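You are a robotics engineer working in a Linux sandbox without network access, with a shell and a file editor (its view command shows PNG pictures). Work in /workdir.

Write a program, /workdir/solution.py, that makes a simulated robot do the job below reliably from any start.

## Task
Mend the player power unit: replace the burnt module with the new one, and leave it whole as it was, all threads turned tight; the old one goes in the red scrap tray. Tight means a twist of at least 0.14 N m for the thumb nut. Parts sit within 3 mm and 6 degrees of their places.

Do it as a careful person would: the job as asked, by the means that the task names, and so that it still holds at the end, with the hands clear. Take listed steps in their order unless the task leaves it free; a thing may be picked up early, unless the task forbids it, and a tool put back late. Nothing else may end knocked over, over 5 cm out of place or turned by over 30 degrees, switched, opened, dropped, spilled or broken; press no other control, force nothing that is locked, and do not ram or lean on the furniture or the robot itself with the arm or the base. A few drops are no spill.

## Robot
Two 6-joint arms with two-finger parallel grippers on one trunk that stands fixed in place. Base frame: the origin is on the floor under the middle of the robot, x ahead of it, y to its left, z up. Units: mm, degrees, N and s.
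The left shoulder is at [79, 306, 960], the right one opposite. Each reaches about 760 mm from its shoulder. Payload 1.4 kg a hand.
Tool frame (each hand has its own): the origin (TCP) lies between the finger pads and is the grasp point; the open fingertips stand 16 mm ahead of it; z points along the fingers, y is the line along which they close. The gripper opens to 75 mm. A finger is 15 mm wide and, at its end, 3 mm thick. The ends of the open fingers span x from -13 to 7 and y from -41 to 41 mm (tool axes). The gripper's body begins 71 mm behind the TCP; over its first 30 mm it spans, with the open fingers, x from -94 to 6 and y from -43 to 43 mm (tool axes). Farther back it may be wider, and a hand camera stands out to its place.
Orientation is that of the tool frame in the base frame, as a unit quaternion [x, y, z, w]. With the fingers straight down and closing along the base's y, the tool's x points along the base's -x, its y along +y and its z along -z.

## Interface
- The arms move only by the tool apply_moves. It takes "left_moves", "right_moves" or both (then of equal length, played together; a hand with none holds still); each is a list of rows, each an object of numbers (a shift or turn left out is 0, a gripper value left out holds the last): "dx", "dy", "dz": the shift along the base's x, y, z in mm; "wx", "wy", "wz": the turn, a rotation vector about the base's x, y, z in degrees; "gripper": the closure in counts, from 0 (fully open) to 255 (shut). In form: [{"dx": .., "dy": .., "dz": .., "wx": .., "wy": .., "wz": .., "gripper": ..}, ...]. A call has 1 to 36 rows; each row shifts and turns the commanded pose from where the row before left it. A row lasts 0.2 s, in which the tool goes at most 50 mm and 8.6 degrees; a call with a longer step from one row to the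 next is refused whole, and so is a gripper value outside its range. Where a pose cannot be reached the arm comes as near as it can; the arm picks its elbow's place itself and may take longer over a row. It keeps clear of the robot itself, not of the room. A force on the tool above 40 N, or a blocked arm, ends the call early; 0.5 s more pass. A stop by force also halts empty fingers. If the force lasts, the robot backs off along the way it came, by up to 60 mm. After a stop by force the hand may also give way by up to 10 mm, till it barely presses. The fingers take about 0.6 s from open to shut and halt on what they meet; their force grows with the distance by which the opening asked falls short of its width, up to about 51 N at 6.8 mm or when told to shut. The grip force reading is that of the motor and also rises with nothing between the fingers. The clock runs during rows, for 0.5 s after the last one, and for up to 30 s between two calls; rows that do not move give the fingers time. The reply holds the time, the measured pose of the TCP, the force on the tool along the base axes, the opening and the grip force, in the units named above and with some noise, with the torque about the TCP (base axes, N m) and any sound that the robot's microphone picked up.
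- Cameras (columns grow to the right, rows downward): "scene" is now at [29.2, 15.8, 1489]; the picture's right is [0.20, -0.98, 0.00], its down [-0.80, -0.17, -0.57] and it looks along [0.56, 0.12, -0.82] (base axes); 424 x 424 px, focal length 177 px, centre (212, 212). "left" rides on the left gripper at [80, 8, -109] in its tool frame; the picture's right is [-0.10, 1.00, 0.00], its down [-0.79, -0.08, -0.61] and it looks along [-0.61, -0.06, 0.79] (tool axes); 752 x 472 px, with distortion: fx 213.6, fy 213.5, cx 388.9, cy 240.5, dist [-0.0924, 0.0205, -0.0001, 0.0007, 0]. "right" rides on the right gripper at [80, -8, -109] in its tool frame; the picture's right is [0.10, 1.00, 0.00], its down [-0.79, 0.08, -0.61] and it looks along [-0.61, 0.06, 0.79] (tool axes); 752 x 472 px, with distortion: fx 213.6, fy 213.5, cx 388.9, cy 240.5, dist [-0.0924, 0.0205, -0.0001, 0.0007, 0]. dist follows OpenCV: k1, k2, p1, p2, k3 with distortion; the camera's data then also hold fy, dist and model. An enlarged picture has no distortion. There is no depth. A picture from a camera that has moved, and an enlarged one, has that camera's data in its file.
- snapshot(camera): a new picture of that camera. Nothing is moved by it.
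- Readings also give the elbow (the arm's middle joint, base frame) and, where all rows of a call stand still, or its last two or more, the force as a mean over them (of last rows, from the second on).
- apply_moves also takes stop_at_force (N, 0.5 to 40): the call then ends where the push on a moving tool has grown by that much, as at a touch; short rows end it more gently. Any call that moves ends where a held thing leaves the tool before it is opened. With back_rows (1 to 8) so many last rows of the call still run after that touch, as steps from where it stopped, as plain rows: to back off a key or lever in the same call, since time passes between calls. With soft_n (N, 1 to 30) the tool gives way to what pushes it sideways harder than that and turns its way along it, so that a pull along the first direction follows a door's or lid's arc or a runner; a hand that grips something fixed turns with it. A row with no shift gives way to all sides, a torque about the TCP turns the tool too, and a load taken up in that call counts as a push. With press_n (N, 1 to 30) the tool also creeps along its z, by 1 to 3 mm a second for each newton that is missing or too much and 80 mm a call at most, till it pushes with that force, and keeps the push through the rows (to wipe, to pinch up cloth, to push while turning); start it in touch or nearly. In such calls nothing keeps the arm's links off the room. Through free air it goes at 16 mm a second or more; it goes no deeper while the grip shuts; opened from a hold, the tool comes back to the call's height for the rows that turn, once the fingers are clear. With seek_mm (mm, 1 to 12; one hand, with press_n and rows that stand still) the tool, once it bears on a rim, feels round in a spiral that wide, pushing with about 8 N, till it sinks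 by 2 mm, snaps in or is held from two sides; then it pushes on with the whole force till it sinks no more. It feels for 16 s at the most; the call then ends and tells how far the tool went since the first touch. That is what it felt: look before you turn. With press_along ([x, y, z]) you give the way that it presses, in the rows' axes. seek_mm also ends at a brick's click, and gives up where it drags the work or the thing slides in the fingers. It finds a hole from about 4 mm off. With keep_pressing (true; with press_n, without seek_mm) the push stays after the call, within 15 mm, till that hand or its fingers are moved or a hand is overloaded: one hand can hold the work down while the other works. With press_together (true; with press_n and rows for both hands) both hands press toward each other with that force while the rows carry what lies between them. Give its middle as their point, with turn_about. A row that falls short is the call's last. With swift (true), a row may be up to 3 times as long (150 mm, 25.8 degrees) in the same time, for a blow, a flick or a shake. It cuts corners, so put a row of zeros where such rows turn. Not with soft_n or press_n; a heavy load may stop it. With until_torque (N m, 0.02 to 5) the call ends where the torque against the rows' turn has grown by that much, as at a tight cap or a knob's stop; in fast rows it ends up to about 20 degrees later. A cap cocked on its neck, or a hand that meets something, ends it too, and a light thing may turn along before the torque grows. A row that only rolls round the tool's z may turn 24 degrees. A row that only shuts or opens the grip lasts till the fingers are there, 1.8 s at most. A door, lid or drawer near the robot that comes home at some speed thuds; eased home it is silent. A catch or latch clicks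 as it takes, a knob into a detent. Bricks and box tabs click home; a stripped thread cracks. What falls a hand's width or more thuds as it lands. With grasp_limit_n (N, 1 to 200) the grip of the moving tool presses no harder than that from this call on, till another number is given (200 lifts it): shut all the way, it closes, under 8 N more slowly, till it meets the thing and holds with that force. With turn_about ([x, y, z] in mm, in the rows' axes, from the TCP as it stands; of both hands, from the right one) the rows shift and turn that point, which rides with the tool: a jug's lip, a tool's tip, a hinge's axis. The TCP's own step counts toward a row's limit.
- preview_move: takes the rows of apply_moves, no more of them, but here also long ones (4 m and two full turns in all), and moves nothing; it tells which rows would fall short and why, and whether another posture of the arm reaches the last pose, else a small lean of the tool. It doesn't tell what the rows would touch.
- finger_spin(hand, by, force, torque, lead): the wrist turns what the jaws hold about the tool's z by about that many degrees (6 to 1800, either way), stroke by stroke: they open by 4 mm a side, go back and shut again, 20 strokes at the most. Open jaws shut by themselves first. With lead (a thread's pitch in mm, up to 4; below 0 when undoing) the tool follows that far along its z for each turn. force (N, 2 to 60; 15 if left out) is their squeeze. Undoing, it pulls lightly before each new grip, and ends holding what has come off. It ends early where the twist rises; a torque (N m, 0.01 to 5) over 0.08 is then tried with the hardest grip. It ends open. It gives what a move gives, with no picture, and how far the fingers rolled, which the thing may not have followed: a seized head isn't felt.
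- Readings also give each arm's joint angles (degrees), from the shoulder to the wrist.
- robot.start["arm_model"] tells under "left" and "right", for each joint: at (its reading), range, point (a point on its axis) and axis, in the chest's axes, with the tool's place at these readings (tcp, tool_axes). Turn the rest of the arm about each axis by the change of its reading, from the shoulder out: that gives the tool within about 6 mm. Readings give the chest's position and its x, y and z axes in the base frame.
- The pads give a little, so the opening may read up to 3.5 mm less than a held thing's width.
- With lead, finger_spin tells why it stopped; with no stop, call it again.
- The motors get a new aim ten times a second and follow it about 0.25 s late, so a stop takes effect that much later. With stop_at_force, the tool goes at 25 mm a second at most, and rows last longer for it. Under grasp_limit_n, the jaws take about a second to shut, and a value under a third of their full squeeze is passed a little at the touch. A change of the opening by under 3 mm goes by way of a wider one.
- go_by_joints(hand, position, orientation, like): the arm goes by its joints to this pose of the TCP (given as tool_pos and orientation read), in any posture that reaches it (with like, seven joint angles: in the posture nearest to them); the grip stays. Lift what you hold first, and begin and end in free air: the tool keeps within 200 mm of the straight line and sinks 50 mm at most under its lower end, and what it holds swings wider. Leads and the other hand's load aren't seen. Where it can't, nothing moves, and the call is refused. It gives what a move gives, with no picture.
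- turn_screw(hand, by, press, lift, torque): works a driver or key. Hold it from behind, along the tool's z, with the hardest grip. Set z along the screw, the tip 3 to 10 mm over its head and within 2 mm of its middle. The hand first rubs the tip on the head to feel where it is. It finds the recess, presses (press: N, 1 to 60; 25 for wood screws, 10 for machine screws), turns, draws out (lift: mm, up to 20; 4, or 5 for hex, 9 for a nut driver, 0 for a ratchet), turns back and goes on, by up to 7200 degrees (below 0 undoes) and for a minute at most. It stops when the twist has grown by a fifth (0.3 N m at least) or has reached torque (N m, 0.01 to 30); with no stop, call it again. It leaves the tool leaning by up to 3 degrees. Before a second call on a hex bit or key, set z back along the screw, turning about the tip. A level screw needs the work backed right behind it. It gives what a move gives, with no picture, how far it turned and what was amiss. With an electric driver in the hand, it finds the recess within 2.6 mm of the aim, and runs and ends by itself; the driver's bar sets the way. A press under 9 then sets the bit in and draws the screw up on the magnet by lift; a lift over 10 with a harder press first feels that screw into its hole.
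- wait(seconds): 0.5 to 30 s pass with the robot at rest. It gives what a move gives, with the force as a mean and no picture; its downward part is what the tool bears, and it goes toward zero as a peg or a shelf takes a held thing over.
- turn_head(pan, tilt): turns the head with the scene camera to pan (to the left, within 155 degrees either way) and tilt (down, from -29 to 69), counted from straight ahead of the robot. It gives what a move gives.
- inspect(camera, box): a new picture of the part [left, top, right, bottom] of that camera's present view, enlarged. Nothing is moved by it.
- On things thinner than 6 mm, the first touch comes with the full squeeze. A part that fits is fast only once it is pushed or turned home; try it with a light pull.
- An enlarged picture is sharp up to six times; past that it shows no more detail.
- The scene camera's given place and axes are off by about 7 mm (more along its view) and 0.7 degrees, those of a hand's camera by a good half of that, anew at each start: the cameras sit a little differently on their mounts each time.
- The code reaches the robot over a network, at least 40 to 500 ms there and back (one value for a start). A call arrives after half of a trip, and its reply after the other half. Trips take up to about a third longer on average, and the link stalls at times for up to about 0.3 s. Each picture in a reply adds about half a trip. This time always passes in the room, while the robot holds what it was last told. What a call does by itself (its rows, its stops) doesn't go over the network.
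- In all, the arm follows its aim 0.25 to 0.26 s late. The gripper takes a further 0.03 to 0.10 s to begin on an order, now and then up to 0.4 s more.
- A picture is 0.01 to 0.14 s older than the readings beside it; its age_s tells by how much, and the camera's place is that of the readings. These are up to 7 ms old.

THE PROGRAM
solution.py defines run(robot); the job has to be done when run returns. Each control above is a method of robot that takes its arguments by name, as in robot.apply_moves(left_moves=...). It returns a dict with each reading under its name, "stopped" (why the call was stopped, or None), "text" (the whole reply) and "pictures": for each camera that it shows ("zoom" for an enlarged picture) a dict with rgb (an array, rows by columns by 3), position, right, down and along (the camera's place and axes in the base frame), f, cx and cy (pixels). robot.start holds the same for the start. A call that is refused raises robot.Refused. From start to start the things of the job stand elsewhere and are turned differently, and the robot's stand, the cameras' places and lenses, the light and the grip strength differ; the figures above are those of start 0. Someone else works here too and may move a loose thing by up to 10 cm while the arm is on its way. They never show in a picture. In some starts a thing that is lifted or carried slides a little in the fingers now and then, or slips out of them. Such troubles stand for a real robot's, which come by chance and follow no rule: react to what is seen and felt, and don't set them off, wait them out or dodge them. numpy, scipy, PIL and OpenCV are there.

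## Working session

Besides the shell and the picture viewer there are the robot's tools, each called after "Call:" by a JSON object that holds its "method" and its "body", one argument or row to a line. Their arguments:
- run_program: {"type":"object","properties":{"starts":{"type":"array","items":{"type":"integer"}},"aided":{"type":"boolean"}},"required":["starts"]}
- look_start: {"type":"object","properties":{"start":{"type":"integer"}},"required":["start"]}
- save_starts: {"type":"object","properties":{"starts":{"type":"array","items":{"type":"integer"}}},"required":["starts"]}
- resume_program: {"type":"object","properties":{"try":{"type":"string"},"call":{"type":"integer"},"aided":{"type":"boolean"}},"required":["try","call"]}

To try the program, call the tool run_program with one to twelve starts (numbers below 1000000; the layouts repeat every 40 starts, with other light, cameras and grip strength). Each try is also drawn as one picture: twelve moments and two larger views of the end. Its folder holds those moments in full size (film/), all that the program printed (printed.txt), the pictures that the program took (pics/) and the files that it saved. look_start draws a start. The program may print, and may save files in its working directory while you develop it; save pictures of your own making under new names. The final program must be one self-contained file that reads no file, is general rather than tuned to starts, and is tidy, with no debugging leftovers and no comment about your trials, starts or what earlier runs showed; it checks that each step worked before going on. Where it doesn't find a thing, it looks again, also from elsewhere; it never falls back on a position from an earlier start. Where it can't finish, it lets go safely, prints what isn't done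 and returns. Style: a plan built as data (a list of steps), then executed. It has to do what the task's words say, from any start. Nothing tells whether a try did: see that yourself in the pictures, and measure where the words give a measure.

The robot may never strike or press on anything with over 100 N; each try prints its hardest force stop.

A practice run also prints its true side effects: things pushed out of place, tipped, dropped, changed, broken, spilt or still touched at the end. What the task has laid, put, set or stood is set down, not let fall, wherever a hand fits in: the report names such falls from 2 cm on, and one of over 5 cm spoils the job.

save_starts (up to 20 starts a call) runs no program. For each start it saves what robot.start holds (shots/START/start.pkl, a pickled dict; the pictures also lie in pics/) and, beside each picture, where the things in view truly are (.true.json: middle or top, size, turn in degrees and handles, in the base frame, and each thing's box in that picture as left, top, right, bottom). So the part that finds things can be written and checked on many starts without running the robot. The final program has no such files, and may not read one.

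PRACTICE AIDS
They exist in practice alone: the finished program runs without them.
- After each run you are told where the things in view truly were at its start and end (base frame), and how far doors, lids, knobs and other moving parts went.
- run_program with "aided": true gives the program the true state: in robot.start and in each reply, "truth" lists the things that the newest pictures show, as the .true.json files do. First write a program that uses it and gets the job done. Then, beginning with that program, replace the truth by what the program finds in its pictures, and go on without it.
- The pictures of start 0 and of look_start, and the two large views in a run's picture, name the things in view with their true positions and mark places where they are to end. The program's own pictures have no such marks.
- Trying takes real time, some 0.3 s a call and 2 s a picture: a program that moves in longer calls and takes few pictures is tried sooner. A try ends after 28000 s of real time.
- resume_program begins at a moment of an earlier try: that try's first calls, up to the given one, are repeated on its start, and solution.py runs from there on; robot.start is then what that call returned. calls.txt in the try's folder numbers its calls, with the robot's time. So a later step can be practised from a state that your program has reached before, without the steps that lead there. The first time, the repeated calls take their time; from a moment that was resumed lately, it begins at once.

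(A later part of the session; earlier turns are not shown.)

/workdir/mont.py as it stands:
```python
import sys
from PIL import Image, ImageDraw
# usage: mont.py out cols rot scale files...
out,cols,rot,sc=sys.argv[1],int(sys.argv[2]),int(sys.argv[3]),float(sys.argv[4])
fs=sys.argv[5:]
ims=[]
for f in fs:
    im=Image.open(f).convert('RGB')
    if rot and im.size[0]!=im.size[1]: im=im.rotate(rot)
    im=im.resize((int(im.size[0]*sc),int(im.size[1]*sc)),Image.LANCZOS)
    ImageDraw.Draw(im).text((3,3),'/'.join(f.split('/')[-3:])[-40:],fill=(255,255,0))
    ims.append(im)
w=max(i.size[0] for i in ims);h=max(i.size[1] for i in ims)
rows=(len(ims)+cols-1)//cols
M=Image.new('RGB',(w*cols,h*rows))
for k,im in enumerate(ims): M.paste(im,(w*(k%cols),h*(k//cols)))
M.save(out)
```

Call:
{"method": "run_program", "body": {
  "starts": [25,15,34,2],
  "aided": true
}}

```text
start 25: the program ran to its end; ended at 1404 s after 933 calls; force stops 0; side effects: pu module is still touched; picture: runs/040_start25/film.png
truly, at the start (base frame, mm): power unit case middle [414.0, 43.0, 780.0], turned -83.0 degrees; vented cover middle [414.0, 43.0, 793.0], turned -83.0 degrees; new module middle [542.0, -243.0, 760.0], turned -130.0 degrees; thumb nut middle [404.0, 121.0, 809.0], turned -83.0 degrees; thumb nut middle [424.0, -34.0, 809.0], turned -83.0 degrees; red scrap tray top [414.0, -193.0, 754.0], turned 51.0 degrees; scrap tray middle [414.0, -193.0, 760.0], turned 51.0 degrees; parts pad middle [514.0, -204.0, 754.0], turned -90.0 degrees
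truly, at the end (base frame, mm): power unit case middle [405.0, 227.0, 780.0], turned -95.0 degrees; heat sink middle [497.0, 355.0, 756.0], turned 8.0 degrees; vented cover middle [429.0, 556.0, 777.0], turned -55.0 degrees; new module middle [404.0, 246.0, 776.0], turned 85.0 degrees; heat sink clamp middle [387.0, 406.0, 759.0], turned 19.0 degrees; thumb nut middle [428.0, 375.0, 757.0], turned -135.0 degrees; thumb nut middle [462.0, 409.0, 757.0], turned -32.0 degrees; burnt module middle [420.0, -185.0, 761.0], turned -53.0 degrees; red scrap tray top [416.0, -196.0, 754.0], turned 51.0 degrees; power unit leaflet middle [432.0, -523.0, 883.0], turned -90.0 degrees; scrap tray middle [416.0, -196.0, 760.0], turned 51.0 degrees; desoldering pump middle [720.0, 428.0, 759.0], turned -34.0 degrees; tweezers leg middle [764.0, 259.0, 755.0], turned to -0.0 degrees (shut 0.0, open 4.0); steel tweezers middle [753.0, 258.0, 751.0], turned -173.0 degrees; steel rule middle [761.0, 128.0, 751.0], turned -172.0 degrees; player front panel middle [722.0, 22.0, 789.0], turned -5.0 degrees
truly, parts that move: meter dial turns from 0 (shut) to 180 (open) degrees: 90 at the start, 90 to 90 on the way, 90 at the end; tweezers leg turns from 0 (shut) to 4 (open) degrees: -0 at the start, -0 to -0 on the way, -0 at the end; narrow ribbon cable turns from -12 (shut) to 80 (open) degrees: 2 at the start, 2 to 2 on the way, 2 at the end; wide ribbon cable turns from -12 (shut) to 80 (open) degrees: -0 at the start, -0 to -0 on the way, -0 at the end; pump release button slides from 0 (shut) to 2 (open) mm: -0 at the start, -0 to -0 on the way, -0 at the end; pump plunger slides from 0 (shut) to 36 (open) mm: -0 at the start, -0 to -0 on the way, -0 at the end
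fit new module: the new module is not where it was taken to be
fit new module: the new module does not go home; it stands 0.1 mm over its seat
fit new module: the new module does not go home; it stands 1.9 mm over its seat
fit new module: the new module does not go home; it stands -0.2 mm over its seat
fit new module: the new module does not go home; it stands 1.1 mm over its seat
fit new module: the new module does not go home; it stands 0.0 mm over its seat
fit new module: the new module does not go home; it stands 1.0 mm over its seat
fit new module: the new module does not go home; it stands 5.4 mm over its seat
fit new module: the new module does not go home; it stands 4.8 mm over its seat
fit new module: the new module does not go home; it stands 6.0 mm over its seat

start 15: the program ran to its end; ended at 1410 s after 697 calls; force stops 0; side effects: none; picture: runs/040_start15/film.png
truly, at the start (base frame, mm): power unit case middle [485.0, 339.0, 780.0], turned -112.0 degrees; heat sink middle [487.0, 360.0, 781.0], turned -112.0 degrees; vented cover middle [485.0, 339.0, 793.0], turned -112.0 degrees; new module middle [497.0, -53.0, 763.0], turned -28.0 degrees; thumb nut middle [514.0, 411.0, 809.0], turned -112.0 degrees; thumb nut middle [455.0, 267.0, 809.0], turned -112.0 degrees; red scrap tray top [443.0, 109.0, 754.0], turned 149.0 degrees; scrap tray middle [443.0, 109.0, 760.0], turned 149.0 degrees; parts pad middle [528.0, -51.0, 754.0], turned -92.0 degrees; power unit leaflet middle [489.0, -318.0, 883.0], turned -91.0 degrees
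truly, at the end (base frame, mm): power unit case middle [476.0, 340.0, 780.0], turned -112.0 degrees; heat sink middle [479.0, 360.0, 781.0], turned -113.0 degrees; vented cover middle [476.0, 339.0, 793.0], turned -112.0 degrees; new module middle [478.0, 361.0, 771.0], turned -113.0 degrees; heat sink clamp middle [478.0, 361.0, 789.0], turned -112.0 degrees; thumb nut middle [506.0, 412.0, 809.0], turned 136.0 degrees; thumb nut middle [447.0, 267.0, 809.0], turned 102.0 degrees; burnt module middle [443.0, 112.0, 761.0], turned 47.0 degrees; red scrap tray top [444.0, 110.0, 754.0], turned 149.0 degrees; power unit leaflet middle [489.0, -318.0, 883.0], turned -91.0 degrees; scrap tray middle [444.0, 110.0, 760.0], turned 149.0 degrees
truly, parts that move: tweezers leg turns from 0 (shut) to 4 (open) degrees: -0 at the start, -0 to -0 on the way, -0 at the end; meter dial turns from 0 (shut) to 180 (open) degrees: 90 at the start, 90 to 90 on the way, 90 at the end; pump release button slides from 0 (shut) to 2 (open) mm: -0 at the start, -0 to -0 on the way, -0 at the end; pump plunger slides from 0 (shut) to 36 (open) mm: -0 at the start, -0 to -0 on the way, -0 at the end; narrow ribbon cable turns from -12 (shut) to 80 (open) degrees: 2 at the start, 2 to 2 on the way, 2 at the end; wide ribbon cable turns from -12 (shut) to 80 (open) degrees: -0 at the start, -0 to -0 on the way, -0 at the end
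survey: the power unit is not in sight
scrap burnt module: the burnt module does not lie in the tray
screw_on right nut: the left arm stopped in row 10 (left hand): the held thing left the tool; the commanded pose is now the measured one
reached step 16 1410.2 #697

start 34: the program ran to its end; ended at 1478 s after 832 calls; force stops 0; side effects: none; picture: runs/040_start34/film.png
truly, at the start (base frame, mm): power unit case middle [521.0, 98.0, 780.0], turned -88.0 degrees; heat sink middle [515.0, 118.0, 781.0], turned -88.0 degrees; vented cover middle [521.0, 98.0, 793.0], turned -88.0 degrees; new module middle [651.0, 7.0, 757.0], turned 101.0 degrees; thumb nut middle [519.0, 176.0, 809.0], turned -88.0 degrees; thumb nut middle [523.0, 20.0, 809.0], turned -88.0 degrees; red scrap tray top [540.0, -75.0, 754.0], turned -90.0 degrees; scrap tray middle [540.0, -75.0, 760.0], turned -90.0 degrees; power unit leaflet middle [568.0, -359.0, 883.0], turned -92.0 degrees; parts pad middle [665.0, -55.0, 754.0], turned -90.0 degrees
truly, at the end (base frame, mm): power unit case middle [516.0, 111.0, 780.0], turned -86.0 degrees; heat sink middle [529.0, 130.0, 773.0], turned -88.0 degrees; vented cover middle [516.0, 111.0, 793.0], turned -87.0 degrees; new module middle [509.0, 130.0, 771.0], turned -86.0 degrees; heat sink clamp middle [509.0, 130.0, 789.0], turned -86.0 degrees; thumb nut middle [511.0, 188.0, 809.0], turned 179.0 degrees; thumb nut middle [521.0, 33.0, 809.0], turned 173.0 degrees; burnt module middle [539.0, -76.0, 761.0], turned 24.0 degrees; red scrap tray top [540.0, -75.0, 754.0], turned -90.0 degrees; power unit leaflet middle [568.0, -359.0, 883.0], turned -92.0 degrees
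truly, parts that move: tweezers leg turns from 0 (shut) to 4 (open) degrees: -0 at the start, -0 to -0 on the way, -0 at the end; pump release button slides from 0 (shut) to 2 (open) mm: -0 at the start, -0 to -0 on the way, -0 at the end; pump plunger slides from 0 (shut) to 36 (open) mm: -0 at the start, -0 to -0 on the way, -0 at the end; top grey drawer unit drawer slides from 0 (shut) to 455 (open) mm: 0 at the start, 0 to 0 on the way, 0 at the end
take_off clamp: the clamp does not come off
scrap burnt module: the burnt module does not lie in the tray
fit clamp: the clamp does not go home; it stands 2.6 mm over its seat
reached step 16 1477.5 #832

start 2: the program ran to its end; ended at 1266 s after 606 calls; force stops 0; side effects: none; picture: runs/040_start2/film.png
truly, at the start (base frame, mm): power unit case middle [440.0, -10.0, 780.0], turned -77.0 degrees; vented cover middle [440.0, -9.0, 793.0], turned -77.0 degrees; new module middle [483.0, -153.0, 757.0], turned -136.0 degrees; thumb nut middle [422.0, 66.0, 809.0], turned -77.0 degrees; thumb nut middle [458.0, -85.0, 809.0], turned -77.0 degrees; red scrap tray top [390.0, -225.0, 754.0], turned -90.0 degrees; scrap tray middle [390.0, -225.0, 760.0], turned -90.0 degrees; parts pad middle [515.0, -205.0, 754.0], turned -90.0 degrees; power unit leaflet middle [406.0, -509.0, 883.0], turned -90.0 degrees
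truly, at the end (base frame, mm): power unit case middle [440.0, -3.0, 780.0], turned -76.0 degrees; heat sink middle [429.0, 14.0, 781.0], turned -77.0 degrees; vented cover middle [440.0, -3.0, 793.0], turned -76.0 degrees; new module middle [429.0, 15.0, 771.0], turned -77.0 degrees; heat sink clamp middle [429.0, 15.0, 789.0], turned -76.0 degrees; thumb nut middle [421.0, 72.0, 809.0], turned -42.0 degrees; thumb nut middle [459.0, -79.0, 809.0], turned -85.0 degrees; burnt module middle [390.0, -224.0, 761.0], turned 12.0 degrees; red scrap tray top [390.0, -225.0, 754.0], turned -90.0 degrees; power unit leaflet middle [406.0, -509.0, 883.0], turned -90.0 degrees; scrap tray middle [390.0, -225.0, 760.0], turned -90.0 degrees; parts pad middle [515.0, -205.0, 754.0], turned -90.0 degrees
truly, parts that move: narrow ribbon cable turns from -12 (shut) to 80 (open) degrees: 2 at the start, 2 to 2 on the way, 2 at the end; wide ribbon cable turns from -12 (shut) to 80 (open) degrees: -0 at the start, -0 to -0 on the way, -0 at the end; pump release button slides from 0 (shut) to 2 (open) mm: -0 at the start, -0 to -0 on the way, -0 at the end; pump plunger slides from 0 (shut) to 36 (open) mm: -0 at the start, -0 to -0 on the way, -0 at the end; tweezers leg turns from 0 (shut) to 4 (open) degrees: -0 at the start, -0 to -0 on the way, -0 at the end
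take_off cover: the cover has moved in the fingers
screw_on right nut: the left arm stopped in row 9 (left hand): the held thing left the tool; the commanded pose is now the measured one
reached step 16 1265.4 #606
```

```bash
cd /workdir; awk '/===== 5 /,/===== 6 /' runs/040_start34/log.txt | cut -c1-170; awk '/===== 9 /,/===== 11 /' runs/040_start34/log.txt | cut -c1-170
```

```text
===== 5 ('take_off', 'clamp') 392.7 #194 22:35:51 cpu 82
400.6 #195 l travel<stand_back U [-185.5 -284.5  229.2] F [1.1, 0.4, 0.3] op 58.4   
405.7 #196 r travel<hold_unit U [ 63.6 -16.8 125.7] F [-0.5, 1.3, 0.8] op 40.3   
405.7 #197 v056_fingers r sc 0.78 n 114 d [-9.1  0.6  4.7] [ 0.1  0.  -0. ] 0.5s
405.7 #198 v057_case r sc 0.78 n 274 d [-19.   -0.6  16.9] [1.  2.  0.1] 3.8s
412.6 #199 r travel<hold_unit U [35.2  7.3 69.1] F [-1.1, -0.2, 0.9] op 0.0   
412.6 #200 v058_case r sc 0.90 n 335 d [-2.2 -3.4  1.7] [0.1 0.2 0.2] 0.8s
415.2 #201 r settle<hold_unit U [32.2  5.  41.3] F [0.4, 0.0, 0.3] op 0.0   
416.7 #202 r sink<hold_unit U [30.   8.1 36.5] F [0.4, 0.4, 0.2] op 0.0   
417.9 #203 r push<hold_unit U [29.8  7.4 35.2] F [-0.2, 0.2, 1.8] op 0.0 lead -23.4  
419.2 #204 r push<hold_unit U [29.9  6.7 34. ] F [1.9, 2.0, 3.9] op 0.0 lead -57.1  
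423.2 #205 l travel<close_in U [-21.6  -4.6  80.1] F [2.7, 0.1, 0.9] op 24.6   
423.2 #206 v059_case l sc 0.88 n 315 d [ 0.5 -1.4 -1.8] [-0.4 -0.4  0.2] 1.5s
423.2 #207 v060_clamp l sc 0.98 n 93 d [-0.1  0.1  0.1] [-0.5 -0.1  0. ] 0.1s
426.7 #208 l settle<close_in U [-20.8  -7.8  58.4] F [-1.8, 0.2, 0.4] op 24.6   
426.7 #209 v061_case l sc 0.93 n 285 d [-0.5 -0.1 -0.2] [-0.1 -0.   0.1] 0.2s
428.3 #210 l settle<close_in U [-19.2  -4.9  49. ] F [-0.4, -0.9, 1.0] op 24.6   
429.3 #211 l settle<close_in U [-20.1  -5.3  46.7] F [1.8, 1.5, 1.3] op 24.7   
430.3 #212 l grip<shut_on U [-19.8  -4.6  47.8] F [0.8, -0.2, 2.5] op 10.3   ['heard: pop']
431.6 #213 l push<draw_off U [-20.8  -4.7  48.2] F [-0.1, 0.8, -3.9] op 10.2 lead 9.0  ['heard: snap']
432.9 #214 l push<draw_off U [-20.5  -4.7  48.3] F [-0.7, -0.7, -3.5] op 10.2 lead 13.5  
434.2 #215 l push<draw_off U [-19.2   2.9  60.4] F [1.2, -0.7, -0.2] op 10.2 lead 18.5  ['heard: pop']
435.2 #216 l draw_off<free U [-20.3  -2.9  57.8] F [1.7, -1.2, 0.4] op 10.2   
436.5 #217 l draw_off<free U [-19.   -6.4  65.2] F [-1.2, -0.1, -0.3] op 10.2   
437.8 #218 l draw_off<free U [-19.9  -4.3  47.4] F [-0.6, 0.7, 1.3] op 10.2   ['heard: snap']
!!!!! take_off clamp: the clamp does not come off
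439.1 #219 l push<withdraw U [-19.7  -4.4  47.6] F [-0.9, -0.9, 1.4] op 10.2   
440.1 #220 l grip<withdraw U [-19.9  -4.8  46.5] F [-1.2, 0.2, -0.6] op 24.2 lead -0.2  
441.4 #221 l withdraw<recover U [-19.2  -5.6  77.1] F [-0.4, 0.2, -1.1] op 24.2   
442.7 #222 r push<withdraw U [28.4  7.2 37.6] F [-0.2, -1.5, 0.6] op 0.0   
444.0 #223 r withdraw<recover U [27.9  7.  67.5] F [-0.3, 0.1, -0.7] op 0.0   
447.9 #224 l travel<stand_back U [-186.2 -284.9  224.7] F [1.5, 0.8, -0.1] op 24.2   
450.0 #225 r travel<hold_unit U [ 66.  -18.5 128.9] F [1.2, 1.3, -1.5] op 40.1   
450.0 #226 v062_fingers r sc 0.93 n 114 d [-0.4  0.2  1.1] [-0.1  0.1  0.1] 0.1s
450.0 #227 v063_case r sc 0.79 n 338 d [ 0.4  1.5 -0.5] [ 0. -0. -0.] 0.8s
453.8 #228 r travel<hold_unit U [31.   5.4 74. ] F [-1.2, 0.0, 1.4] op 0.0   
453.8 #229 v064_case r sc 0.89 n 323 d [1.4 2.4 0.6] [ 0.1  0.  -0.2] 1.0s
456.4 #230 r settle<hold_unit U [33.3  8.3 42.5] F [-1.1, -1.5, 0.9] op 0.0   
457.5 #231 r settle<hold_unit U [33.   4.  36.3] F [1.2, 0.8, -0.7] op 0.0   
458.9 #232 r sink<hold_unit U [29.2  7.1 34.9] F [-0.6, -0.5, 1.3] op 0.0   
460.2 #233 r push<hold_unit U [28.6  7.3 34.7] F [0.1, -0.4, 2.8] op 0.0 lead -23.5  
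461.5 #234 r push<hold_unit U [28.   5.6 32.4] F [-1.2, -1.8, 5.9] op 0.0 lead -57.5  
465.9 #235 l travel<close_in U [-18.9  -4.6  81.7] F [-0.9, 0.1, 0.4] op 25.1   
465.9 #236 v065_case l sc 0.83 n 326 d [-0.5  1.  -0. ] [ 0.  -0.   0.2] 0.2s
465.9 #237 v066_clamp l sc 0.95 n 88 d [-0.1  0.2  0.2] [-0.2 -0.3  0. ] 0.1s
468.0 #238 l settle<close_in U [-21.2  -7.9  59.4] F [0.6, -0.5, -0.3] op 25.1   
468.8 #239 l settle<close_in U [-21.   -4.4  58.5] F [2.1, -0.8, 0.5] op 25.1   
468.8 #240 v067_case l sc 0.91 n 277 d [-1.1  0.4  0.4] [0.  0.  0.2] 0.3s
470.5 #241 l settle<close_in U [-20.2  -5.1  49.1] F [-0.4, 0.3, 0.5] op 25.1   
471.6 #242 l grip<shut_on U [-19.6  -5.2  49.2] F [0.0, -0.7, 0.8] op 9.9   
472.9 #243 l push<draw_off U [-19.9  -5.2  49.5] F [1.5, 0.6, -0.8] op 9.9 lead 9.0  
474.1 #244 l push<draw_off U [-20.1  -5.1  49.9] F [-0.8, -0.6, 0.0] op 9.9 lead 13.6  ['heard: pop']
475.9 #245 l push<draw_off U [-19.1   0.5  62. ] F [0.8, 0.8, -0.4] op 9.9 lead 18.5  
476.8 #246 l draw_off<free U [-20.3  -4.3  59.6] F [-0.5, 0.5, 0.2] op 9.9   
478.1 #247 l draw_off<free U [-19.6  -6.6  69.2] F [0.3, -0.5, -0.2] op 9.9   
478.1 #248 v068_clamp l sc 0.97 n 64 d [0.3 0.5 0.1] [-0.7  0.6 -0.2] 0.3s
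484.1 #249 l travel<set_down U [-207.1   50.3   39.8] F [0.5, 0.7, 0.6] op 9.9   
484.1 #250 v069_clamp l sc 1.00 n 64 d [0.  0.2 0.3] [0.  0.1 0.1] 0.5s
486.1 #251 l set_down<lay_down U [-204.7   47.5   23.5] F [0.1, 1.1, -0.3] op 9.9   
487.1 #252 l sink<set_down U [-204.5   47.4   19. ] F [0.5, 1.0, 2.0] op 9.9   
488.4 #253 l sink<set_down U [-204.5   47.4   18.8] F [-0.7, -0.5, 4.0] op 9.9   
489.7 #254 l push<set_down U [-203.8   47.8   19.4] F [0.3, 0.3, 0.7] op 9.9 lead -2.3  
490.7 #255 l grip<let_go U [-203.6   47.6   18.7] F [0.1, 0.8, -0.2] op 24.9 lead -2.8  
492.2 #256 l shift<let_go U [-203.6   48.7   52.2] F [0.0, 0.2, 0.6] op 24.9   
492.2 #257 v070_clamp l sc 1.00 n 117 d [-1.6 -0.2  1.7] [0.5 0.3 0.2] 1.2s
===== 6 ('take_off', 'heat sink') 492.2 #257 22:38:53 cpu 100
===== 9 ('fit', 'heat sink') 862.9 #444 22:51:17 cpu 240
870.2 #445 l travel<close_in U [-199.2  -24.6   44.4] F [0.6, -0.2, 0.0] op 38.9   
870.2 #446 v133_heatsink l sc 0.98 n 202 d [ 1.3  0.2 -2. ] [ 0.4 -0.5 -0.1] 3.0s
874.9 #447 l settle<close_in U [-199.2  -22.5   21.8] F [0.4, 0.5, 0.5] op 38.9   
875.8 #448 l settle<close_in U [-200.   -23.2   21.7] F [1.1, 0.7, -0.3] op 38.9   
875.8 #449 v134_heatsink l sc 0.99 n 195 d [ 0.1 -0.2  0.4] [-0.  -0.1  0. ] 2.9s
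880.1 #450 l settle<close_in U [-199.9  -26.6   10. ] F [2.4, -0.4, -0.2] op 38.9   
881.0 #451 l settle<close_in U [-197.6  -26.6    9.2] F [-1.6, -0.4, 0.5] op 38.9   
881.9 #452 l settle<close_in U [-200.7  -25.5   10.8] F [-0.7, -0.8, 0.8] op 38.9   
882.8 #453 l settle<close_in U [-199.5  -23.1    9.3] F [0.3, -0.5, 0.1] op 38.9   
883.8 #454 l grip<shut_on U [-199.2  -23.7    9.1] F [-1.6, -0.4, -0.6] op 23.9   
884.9 #455 l shift<pick U [-199.6  -25.8   23.7] F [0.3, -0.1, -0.2] op 23.9   
884.9 #456 v135_heatsink l sc 0.98 n 173 d [-0.9 -0.3 -1.9] [ 0.8 -0.4  1. ] 0.6s
884.9 #457 v136_heatsink l sc 0.98 n 172 d [ 0.5 -0.1 -0.4] [ 0.2 -0.2  0.2] 0.6s
892.2 #458 l travel<offer U [-20.8  -3.4  71.5] F [-2.6, 0.1, -0.9] op 23.9   
892.2 #459 v137_case l sc 0.95 n 322 d [ 1.7 -0.1  1. ] [ 0.   0.  -0.2] 1.2s
892.2 #460 v138_heatsink l sc 0.86 n 181 d [ 0.7  0.2 -0.5] [-0.5 -0.3 -0.8] 1.4s
896.6 #461 l settle<offer U [-20.7  -4.8  50. ] F [1.0, 0.1, -1.0] op 23.9   
896.6 #462 v139_case l sc 0.92 n 303 d [-0.3  0.7  0.4] [ 0.1 -0.   0.1] 0.3s
896.6 #463 v140_heatsink l sc 0.92 n 179 d [ 0.1  0.2 -0.3] [-0.6  0.  -0.4] 0.8s
899.6 #464 l settle<mate U [-20.6  -5.3  43.6] F [1.6, -0.2, -0.6] op 23.9   
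900.5 #465 l settle<mate U [-19.1  -6.6  41.4] F [0.6, 0.4, 0.1] op 23.9   
901.3 #466 l settle<mate U [-19.5  -7.1  40.6] F [-0.3, 0.6, -0.8] op 23.9   
902.2 #467 l settle<mate U [-20.1  -5.7  41.6] F [-0.4, 0.0, -0.3] op 23.9   
903.3 #468 l sink<lower U [-19.3  -7.5  36.9] F [0.8, 0.6, 1.3] op 23.9   
904.1 #469 l sink<lower U [-19.6  -6.9  36.5] F [-1.0, 0.6, -0.1] op 23.9   
905.2 #470 l sink<lower U [-20.   -6.   36.5] F [-0.9, -0.8, 4.6] op 23.9   
      off heat sink lower [ 0.24  0.04 -0.7 ] tilt 0.0 [([-25.0, -6.0, 36.0], 2)]
906.5 #471 l push<fit U [-19.6  -5.9  36.8] F [-0.4, 0.5, 2.4] op 23.9 lead -1.5  
907.5 #472 l grip<let_go U [-19.7  -6.   36.8] F [-0.2, 0.5, 0.8] op 38.7 lead -1.9  
909.0 #473 l shift<let_go U [-19.9  -7.2  70.4] F [0.0, -0.4, -0.9] op 38.7   
909.0 #474 v141_case l sc 0.91 n 366 d [-0.7 -0.2 -0.1] [-0.   0.   0.1] 0.2s
909.0 #475 v142_heatsink l sc 0.89 n 202 d [-0.6  0.2 -0.7] [0.2 1.2 0.1] 1.9s
      off heat sink on_seat [ 0.04  0.27 -0.94] tilt 1.4 [([-25.0, -6.0, 35.0], 4)]
909.0 #476 v143_case l sc 0.91 n 364 d [-0.2  0.1  0.1] [ 0. -0.  0.] 0.1s
===== 10 ('fit', 'clamp') 909.0 #476 22:52:53 cpu 256
917.0 #477 l travel<close_in U [-205.4   45.    52.2] F [0.1, -0.4, 0.6] op 24.9   
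917.0 #478 v144_clamp l sc 0.99 n 121 d [0.4 2.  1.6] [ 0.2  0.3 -0.3] 1.8s
920.3 #479 l settle<close_in U [-204.5   42.2   30.2] F [-3.0, -1.7, 0.3] op 24.9   
920.3 #480 v145_clamp l sc 0.99 n 118 d [ 0.1 -0.1 -0.3] [-0.2  0.  -0. ] 0.8s
922.6 #481 l settle<close_in U [-206.3   46.    19.5] F [1.5, 0.6, -1.1] op 24.9   
923.4 #482 l settle<close_in U [-204.1   42.4   13.4] F [1.3, 0.9, 0.1] op 24.9   
924.3 #483 l settle<close_in U [-204.3   43.3   16.7] F [1.0, 0.4, -0.7] op 24.9   
925.4 #484 l grip<shut_on U [-205.5   43.    16.5] F [-0.7, 0.2, -0.6] op 10.2   
926.4 #485 l shift<pick U [-204.9   43.    31.2] F [0.2, -0.5, -0.3] op 10.2   
926.4 #486 v146_clamp l sc 1.00 n 55 d [ 0.3 -0.1 -0.1] [-0.2 -0.5  0.4] 0.2s
926.4 #487 v147_clamp l sc 1.00 n 55 d [ 0.2 -0.  -0.1] [-0.1 -0.1 -0.1] 0.1s
932.2 #488 l travel<offer U [-19.7  -5.1  81.9] F [-0.2, 0.0, 1.1] op 10.2   
932.2 #489 v148_case l sc 0.94 n 313 d [ 1.5 -0.8 -1.8] [-0.2 -0.  -0.2] 1.3s
932.2 #490 v149_clamp l sc 0.89 n 55 d [0.5 0.1 0.1] [-0.   0.  -0.3] 0.4s
935.8 #491 l settle<offer U [-21.6  -6.7  61.8] F [-2.0, 0.1, -0.4] op 10.2   
935.8 #492 v150_case l sc 0.92 n 279 d [-1.   0.   0.4] [0.  0.  0.2] 0.2s
935.8 #493 v151_clamp l sc 0.93 n 54 d [ 0.1 -0.2  0. ] [ 0.2 -0.4  0.1] 0.3s
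938.1 #494 l settle<mate U [-21.5  -6.6  60.1] F [-0.8, 0.2, 2.4] op 10.2   
939.0 #495 l settle<mate U [-21.   -5.9  59.9] F [-0.8, 0.0, 3.5] op 10.2   
939.9 #496 l settle<mate U [-19.3  -6.   59.6] F [-0.1, 1.1, 4.6] op 10.2   
940.8 #497 l settle<mate U [-21.3  -5.6  59.6] F [-0.7, -0.1, 6.3] op 10.2   
941.6 #498 l settle<mate U [-21.6  -5.3  59.5] F [-1.5, -0.5, 5.2] op 10.2   
942.5 #499 l settle<mate U [-21.   -4.7  59.4] F [-2.8, -0.2, 6.2] op 10.2   
943.4 #500 l settle<mate U [-20.6  -4.5  59.5] F [0.1, -0.8, 7.0] op 10.2   
944.4 #501 l sink<lower U [-21.9  -4.2  58.8] F [-0.6, 0.4, 10.0] op 10.2   
      off clamp lower [-0.82  1.67 12.6 ] tilt 0.5 [([-22.0, -5.0, 52.0], 1)]
      off clamp rub_in [-0.82  1.67 12.6 ] tilt 0.5 [([-22.0, -5.0, 52.0], 1)]
945.7 #502 l push<rub_in U [-22.9  -4.   58.8] F [-2.8, 0.5, 8.1] op 10.2 lead -4.4  
952.1 #503 l rub_in<mate U [-23.5   1.   49.4] F [0.7, 0.4, 3.0] op 10.2 lead -4.5  
953.3 #504 l sink<lower U [-22.4   1.   49. ] F [0.7, 0.0, 4.5] op 10.2   
954.6 #505 l sink<lower U [-22.3   1.1  49. ] F [0.5, 0.7, 6.1] op 10.2   
955.9 #506 l sink<lower U [-22.5   1.3  48.5] F [-0.3, 0.9, 8.1] op 10.2   
      off clamp lower [-1.25  7.41  2.26] tilt 1.2 [([-23.0, 1.0, 41.0], 2)]
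957.1 #507 l push<press_home U [-23.    2.1  48.2] F [-1.2, -0.4, 8.8] op 10.2 lead -9.0  
958.4 #508 l push<press_home U [-22.2   2.7  48. ] F [-0.2, 0.1, 12.0] op 10.2 lead -16.5  
959.7 #509 l push<press_home U [-22.    5.4  46.9] F [-2.0, 0.4, 11.5] op 10.3 lead -24.0  
961.0 #510 l push<press_home U [-24.4  13.   46.1] F [0.1, -0.2, 2.8] op 10.3   
962.0 #511 l settle<mate U [-22.4   6.4  47.4] F [-0.9, 0.2, 1.5] op 10.3   
963.1 #512 l settle<mate U [-21.7   0.1  50. ] F [2.6, 1.0, -0.3] op 10.3   
964.0 #513 l settle<mate U [-21.2  -4.2  53.3] F [1.8, -0.5, 0.0] op 10.3   
964.9 #514 l settle<mate U [-20.9 -16.1  55.8] F [0.6, -0.1, -1.1] op 10.3   
965.8 #515 l settle<mate U [-22.5 -17.2  55. ] F [0.3, -0.1, 1.1] op 10.3   
966.7 #516 l settle<mate U [-21.2 -16.4  54.9] F [-3.6, 0.8, 0.6] op 10.3   
967.6 #517 l settle<mate U [-21.7 -15.8  55.6] F [-0.2, 0.4, 1.7] op 10.3   
968.6 #518 l sink<lower U [-21.5 -15.9  54.5] F [-2.3, 0.4, 2.8] op 10.2   
969.7 #519 l sink<lower U [-21.5 -16.2  53.9] F [-3.5, -0.2, 2.8] op 10.2   
      off clamp lower [ -0.34 -11.04   7.74] tilt 2.2 [([-21.0, -14.0, 46.0], 4)]
      off clamp rub_in [ -0.34 -11.04   7.74] tilt 2.2 [([-21.0, -14.0, 46.0], 4)]
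971.0 #520 l push<rub_in U [-20.5 -17.4  48.5] F [-2.5, 0.0, 0.6] op 10.2 lead -4.2  
977.4 #521 l rub_in<mate U [-17.6  -9.   49. ] F [-2.7, -0.4, 0.9] op 10.2 lead -4.4  
978.4 #522 l sink<lower U [-18.1  -9.   48.4] F [-1.8, -1.2, 6.0] op 10.2   
979.5 #523 l sink<lower U [-17.8  -8.9  48.1] F [-1.7, -1.4, 6.9] op 10.2   
      off clamp lower [ 3.52 -3.35  1.95] tilt 0.9 [([-14.0, -11.0, 41.0], 4)]
980.8 #524 l push<press_home U [-17.3  -9.   48.1] F [-1.3, -0.6, 5.7] op 10.2 lead -8.6  
982.1 #525 l push<press_home U [-15.5  -9.1  48.1] F [-1.6, -0.8, 6.7] op 10.2 lead -15.7  
983.4 #526 l push<press_home U [-15.2  -9.1  47.8] F [-1.3, -0.3, 8.8] op 10.2 lead -22.6  
984.6 #527 l push<press_home U [-14.8  -8.3  48.6] F [-3.0, 0.1, 1.5] op 10.2   
985.8 #528 l settle<mate U [-16.5  11.8  58.4] F [0.9, -0.4, -0.4] op 10.2   
986.9 #529 l settle<mate U [-20.6   2.2  52.3] F [1.1, -1.1, -0.2] op 10.2   
987.7 #530 l settle<mate U [-20.1  -0.3  55.3] F [0.3, -0.4, -0.3] op 10.2   
988.6 #531 l settle<mate U [-22.7  -8.1  57.8] F [-1.8, -0.3, -0.1] op 10.2   
989.5 #532 l settle<mate U [-22.   -7.   57.7] F [0.9, -0.2, -0.2] op 10.2   
990.3 #533 l settle<mate U [-22.   -6.2  56.2] F [-0.7, 0.5, 0.0] op 10.2   
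991.2 #534 l settle<mate U [-21.5  -4.9  56. ] F [1.4, -0.3, -1.1] op 10.2   
992.3 #535 l sink<lower U [-21.6  -4.5  51.4] F [0.2, -0.3, -0.2] op 10.2   
993.1 #536 l sink<lower U [-21.6  -4.6  50.3] F [-1.2, 0.7, 1.2] op 10.2   
994.2 #537 l sink<lower U [-22.2  -4.7  48.2] F [-1.2, 1.6, 0.0] op 10.2   
      off clamp lower [-1.07  1.13  2.03] tilt 0.2 [([-21.0, -5.0, 41.0], 3)]
995.5 #538 l push<press_home U [-22.6  -4.8  47.9] F [0.2, 0.1, 2.8] op 10.2 lead -8.8  
996.8 #539 l push<press_home U [-22.1  -5.   47.4] F [0.0, -0.3, 4.2] op 10.2 lead -16.0  
998.0 #540 l push<press_home U [-22.   -5.2  47. ] F [-0.1, 0.4, 8.7] op 10.2 lead -23.0  
999.3 #541 l push<press_home U [-21.5  -4.7  48.7] F [1.6, -0.1, 0.6] op 10.2   
1000.4 #542 l settle<mate U [-22.5  -6.3  55.4] F [-0.5, 0.0, 0.3] op 10.2   
1001.2 #543 l settle<mate U [-20.9  -6.1  57.4] F [1.3, 0.2, 0.5] op 10.2   
1002.1 #544 l settle<mate U [-20.5  -7.8  56.1] F [-1.9, 0.8, -0.4] op 10.2   
1003.0 #545 l settle<mate U [-21.4  -7.8  57.4] F [-0.1, -0.3, 1.4] op 10.2   
1003.9 #546 l settle<mate U [-20.4  -6.3  57.4] F [-1.9, 0.5, -0.9] op 10.2   
1004.7 #547 l settle<mate U [-20.6  -5.9  56.9] F [-0.1, -0.2, -0.1] op 10.2   
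1005.6 #548 l settle<mate U [-20.   -6.4  56.8] F [0.6, 0.2, -0.9] op 10.2   
1006.7 #549 l sink<lower U [-19.9  -7.3  55. ] F [0.3, 0.2, 2.0] op 10.2   
1007.7 #550 l sink<lower U [-20.3  -7.1  55. ] F [-0.3, 0.3, 2.8] op 10.2   
      off clamp lower [ 0.92 -1.41  8.83] tilt 0.2 [([-18.0, -8.0, 47.0], 3)]
      off clamp rub_in [ 0.92 -1.41  8.83] tilt 0.2 [([-18.0, -8.0, 47.0], 3)]
1009.0 #551 l push<rub_in U [-20.2  -7.2  55.2] F [-1.4, -0.6, 1.2] op 10.2 lead -4.4  
1015.4 #552 l rub_in<mate U [-22.7  -5.5  50.7] F [1.6, -0.3, 0.4] op 10.2 lead -4.4  
1016.5 #553 l sink<lower U [-22.9  -5.7  47.8] F [-1.7, 0.1, 1.3] op 10.2   
1017.5 #554 l sink<lower U [-22.2  -5.1  47.7] F [0.4, 0.0, 1.6] op 10.2   
      off clamp lower [-1.06  0.69  1.52] tilt 0.1 [([-20.0, -6.0, 40.0], 2)]
1018.8 #555 l push<press_home U [-22.2  -5.1  47.5] F [1.1, 0.1, 5.1] op 10.2 lead -8.8  
1020.1 #556 l push<press_home U [-22.1  -5.3  47.2] F [1.0, -0.2, 7.0] op 10.2 lead -15.9  
1021.5 #557 l push<press_home U [-22.5  -5.9  46.7] F [-1.1, -0.4, 7.8] op 10.2 lead -23.0  
1022.8 #558 l push<press_home U [-22.3  -5.2  48.2] F [-1.0, -0.3, 0.4] op 10.2   
1023.8 #559 l settle<mate U [-23.4  -6.   53.8] F [0.2, -0.5, 0.0] op 10.2   
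1024.7 #560 l settle<mate U [-22.   -7.5  56.8] F [-0.6, 0.0, 0.3] op 10.2   
1025.6 #561 l settle<mate U [-22.1  -7.2  56.4] F [-2.3, 0.1, 0.1] op 10.2   
1026.6 #562 l settle<mate U [-21.1  -5.3  57.7] F [1.5, 0.0, -0.6] op 10.2   
1027.5 #563 l settle<mate U [-23.3  -6.3  55.6] F [-0.4, -0.5, 0.2] op 10.2   
1028.4 #564 l settle<mate U [-22.8  -5.9  55.3] F [2.0, 0.2, -0.8] op 10.2   
1029.5 #565 l sink<lower U [-21.9  -5.2  51.9] F [-1.4, -0.7, 0.0] op 10.2   
1030.5 #566 l sink<lower U [-23.1  -4.9  50.2] F [-0.6, 0.0, 1.1] op 10.2   
1031.6 #567 l sink<lower U [-22.5  -4.9  47.8] F [-1.1, 0.3, 1.8] op 10.2   
      off clamp lower [-1.28  0.98  1.56] tilt 0.3 [([-20.0, -6.0, 40.0], 3)]
1032.9 #568 l push<press_home U [-22.5  -5.1  47.9] F [0.6, 0.1, 4.0] op 10.2 lead -8.8  
1034.2 #569 l push<press_home U [-22.9  -5.4  47.4] F [-0.8, -0.5, 4.7] op 10.2 lead -15.9  
1035.5 #570 l push<press_home U [-21.3  -5.6  47.6] F [1.5, -0.2, 7.6] op 10.2 lead -23.0  
1036.7 #571 l push<press_home U [-21.3  -4.8  48.3] F [0.1, -0.2, 0.7] op 10.2   
1037.8 #572 l settle<mate U [-20.7  -5.   55.4] F [-0.7, -0.4, 0.2] op 10.2   
1038.7 #573 l settle<mate U [-20.3  -6.6  55.7] F [-0.5, -0.1, -0.9] op 10.2   
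1039.6 #574 l settle<mate U [-20.1  -5.5  56.7] F [-0.3, -0.1, -0.2] op 10.2   
1040.6 #575 l sink<lower U [-20.5  -5.   53.1] F [0.8, -0.2, 0.4] op 10.2   
1041.7 #576 l sink<lower U [-21.3  -4.7  50.6] F [-0.2, 0.3, 1.3] op 10.2   
1042.8 #577 l sink<lower U [-20.7  -5.1  48.8] F [-0.3, 0.9, 0.5] op 10.2   
      off clamp lower [0.39 0.77 2.62] tilt 0.5 [([-20.0, -6.0, 41.0], 2)]
1044.1 #578 l push<press_home U [-22.   -4.9  48.1] F [2.5, -0.1, 3.5] op 10.2 lead -8.8  
1045.3 #579 l push<press_home U [-21.2  -5.2  47.6] F [0.2, 0.2, 6.6] op 10.2 lead -16.0  
1046.6 #580 l push<press_home U [-22.9  -5.5  46.6] F [-2.0, -0.2, 6.3] op 10.2 lead -23.0  
1047.9 #581 l push<press_home U [-22.1  -5.1  47.8] F [0.0, 0.3, 2.1] op 10.2   
!!!!! fit clamp: the clamp does not go home; it stands 2.6 mm over its seat
1049.2 #582 l push<withdraw U [-20.9  -5.1  48.1] F [1.1, 0.0, 1.0] op 10.2   
1050.5 #583 l withdraw<recover U [-21.3  -7.3  81.5] F [-0.6, 0.2, 0.2] op 10.2   
1050.5 #584 v152_clamp l sc 0.78 n 54 d [0.3 0.2 0.5] [-0.8 -1.9 -0.6] 0.7s
1053.6 #585 l travel<offer U [-18.6  -3.8  79.9] F [0.2, -0.5, 1.5] op 10.2   
1053.6 #586 v153_case l sc 0.88 n 324 d [-1.5  0.5 -0. ] [ 0.   0.1 -0.9] 0.4s
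1053.6 #587 v154_clamp l sc 0.98 n 55 d [-1.1 -0.7 -0.8] [ 0.6 -0.1  0.8] 0.6s
1056.5 #588 l settle<offer U [-19.   -6.3  63.5] F [0.4, -0.5, -0.2] op 10.2   
1056.5 #589 v155_case l sc 0.93 n 277 d [0.3 0.5 0.3] [ 0.1  0.  -0.2] 0.4s
1056.5 #590 v156_clamp l sc 0.91 n 67 d [-0.3  1.2 -0.8] [-1.8  0.2 -0.8] 1.1s
1059.9 #591 l settle<mate U [-20.7  -7.1  54. ] F [0.3, -1.0, 1.2] op 10.2   
1060.8 #592 l settle<mate U [-18.7  -6.4  59. ] F [1.1, -1.2, 0.5] op 10.2   
1061.7 #593 l settle<mate U [-20.5  -6.6  59. ] F [1.4, 0.2, -0.5] op 10.2   
1062.5 #594 l settle<mate U [-18.9  -6.   58.6] F [0.6, 0.0, -0.3] op 10.2   
1063.4 #595 l settle<mate U [-19.2  -7.5  58.9] F [-1.2, -0.4, 0.3] op 10.2   
1064.3 #596 l settle<mate U [-19.2  -6.4  58.9] F [-0.7, -0.4, 0.2] op 10.2   
1065.2 #597 l settle<mate U [-19.6  -6.1  58.6] F [0.9, -0.7, 0.3] op 10.2   
1066.3 #598 l sink<lower U [-19.6  -5.7  56.2] F [-0.6, -0.4, 0.0] op 10.2   
1067.3 #599 l sink<lower U [-20.7  -6.1  51.5] F [-0.6, 1.0, 0.3] op 10.2   
1068.4 #600 l sink<lower U [-19.4  -6.5  48.3] F [-0.3, 0.2, 1.0] op 10.2   
1069.5 #601 l sink<lower U [-20.9  -6.3  46.6] F [-1.1, 0.3, 2.4] op 10.2   ['heard: snap']
      off clamp lower [-1.39  0.68 -0.71] tilt 0.3 [([-19.0, -6.0, 39.0], 2)]
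1070.8 #602 l push<press_home U [-21.3  -6.6  46.6] F [1.4, -0.5, 3.5] op 10.2 lead -8.9  
1072.3 #603 l push<press_home U [-19.8  -6.1  47.5] F [1.9, 0.2, -1.0] op 10.2 lead 6.0  
      off clamp press_home [-0.38  0.9   0.17] tilt 0.5 [([-19.0, -6.0, 39.0], 2)]
1073.6 #604 l push<fit U [-19.9  -6.4  46.8] F [1.1, 0.6, 2.0] op 10.2 lead -1.5  
1074.7 #605 l grip<let_go U [-20.1  -6.7  46. ] F [0.5, 0.3, 0.6] op 25.3 lead -0.8  
1076.2 #606 l shift<let_go U [-19.7  -7.5  80.9] F [0.0, 0.5, -0.7] op 25.3   
1076.2 #607 v157_case l sc 0.90 n 347 d [ 0.5 -0.2 -0. ] [-0.1 -0.  -0. ] 0.3s
1076.2 #608 v158_clamp l sc 0.95 n 122 d [-0.2 -0.5  1.6] [-0.5 -0.6  0.4] 0.6s
      off clamp on_seat [-0.61  0.04  0.99] tilt 0.4 [([-19.0, -6.0, 39.0], 0)]
1076.2 #609 v159_case l sc 0.89 n 345 d [ 0.1  0.  -0. ] [-0. -0. -0.] 0.2s
===== 11 ('fit', 'cover') 1076.2 #609 22:58:53 cpu 273
```

```bash
cd /workdir && python3 mont.py v.png 3 0 0.7 runs/040_start34/v{133,135,136,138,140,142}_heatsink.jpg runs/040_start34/v{150,155}_case.jpg runs/040_start34/v158_clamp.jpg
```

```text
(no output)
```

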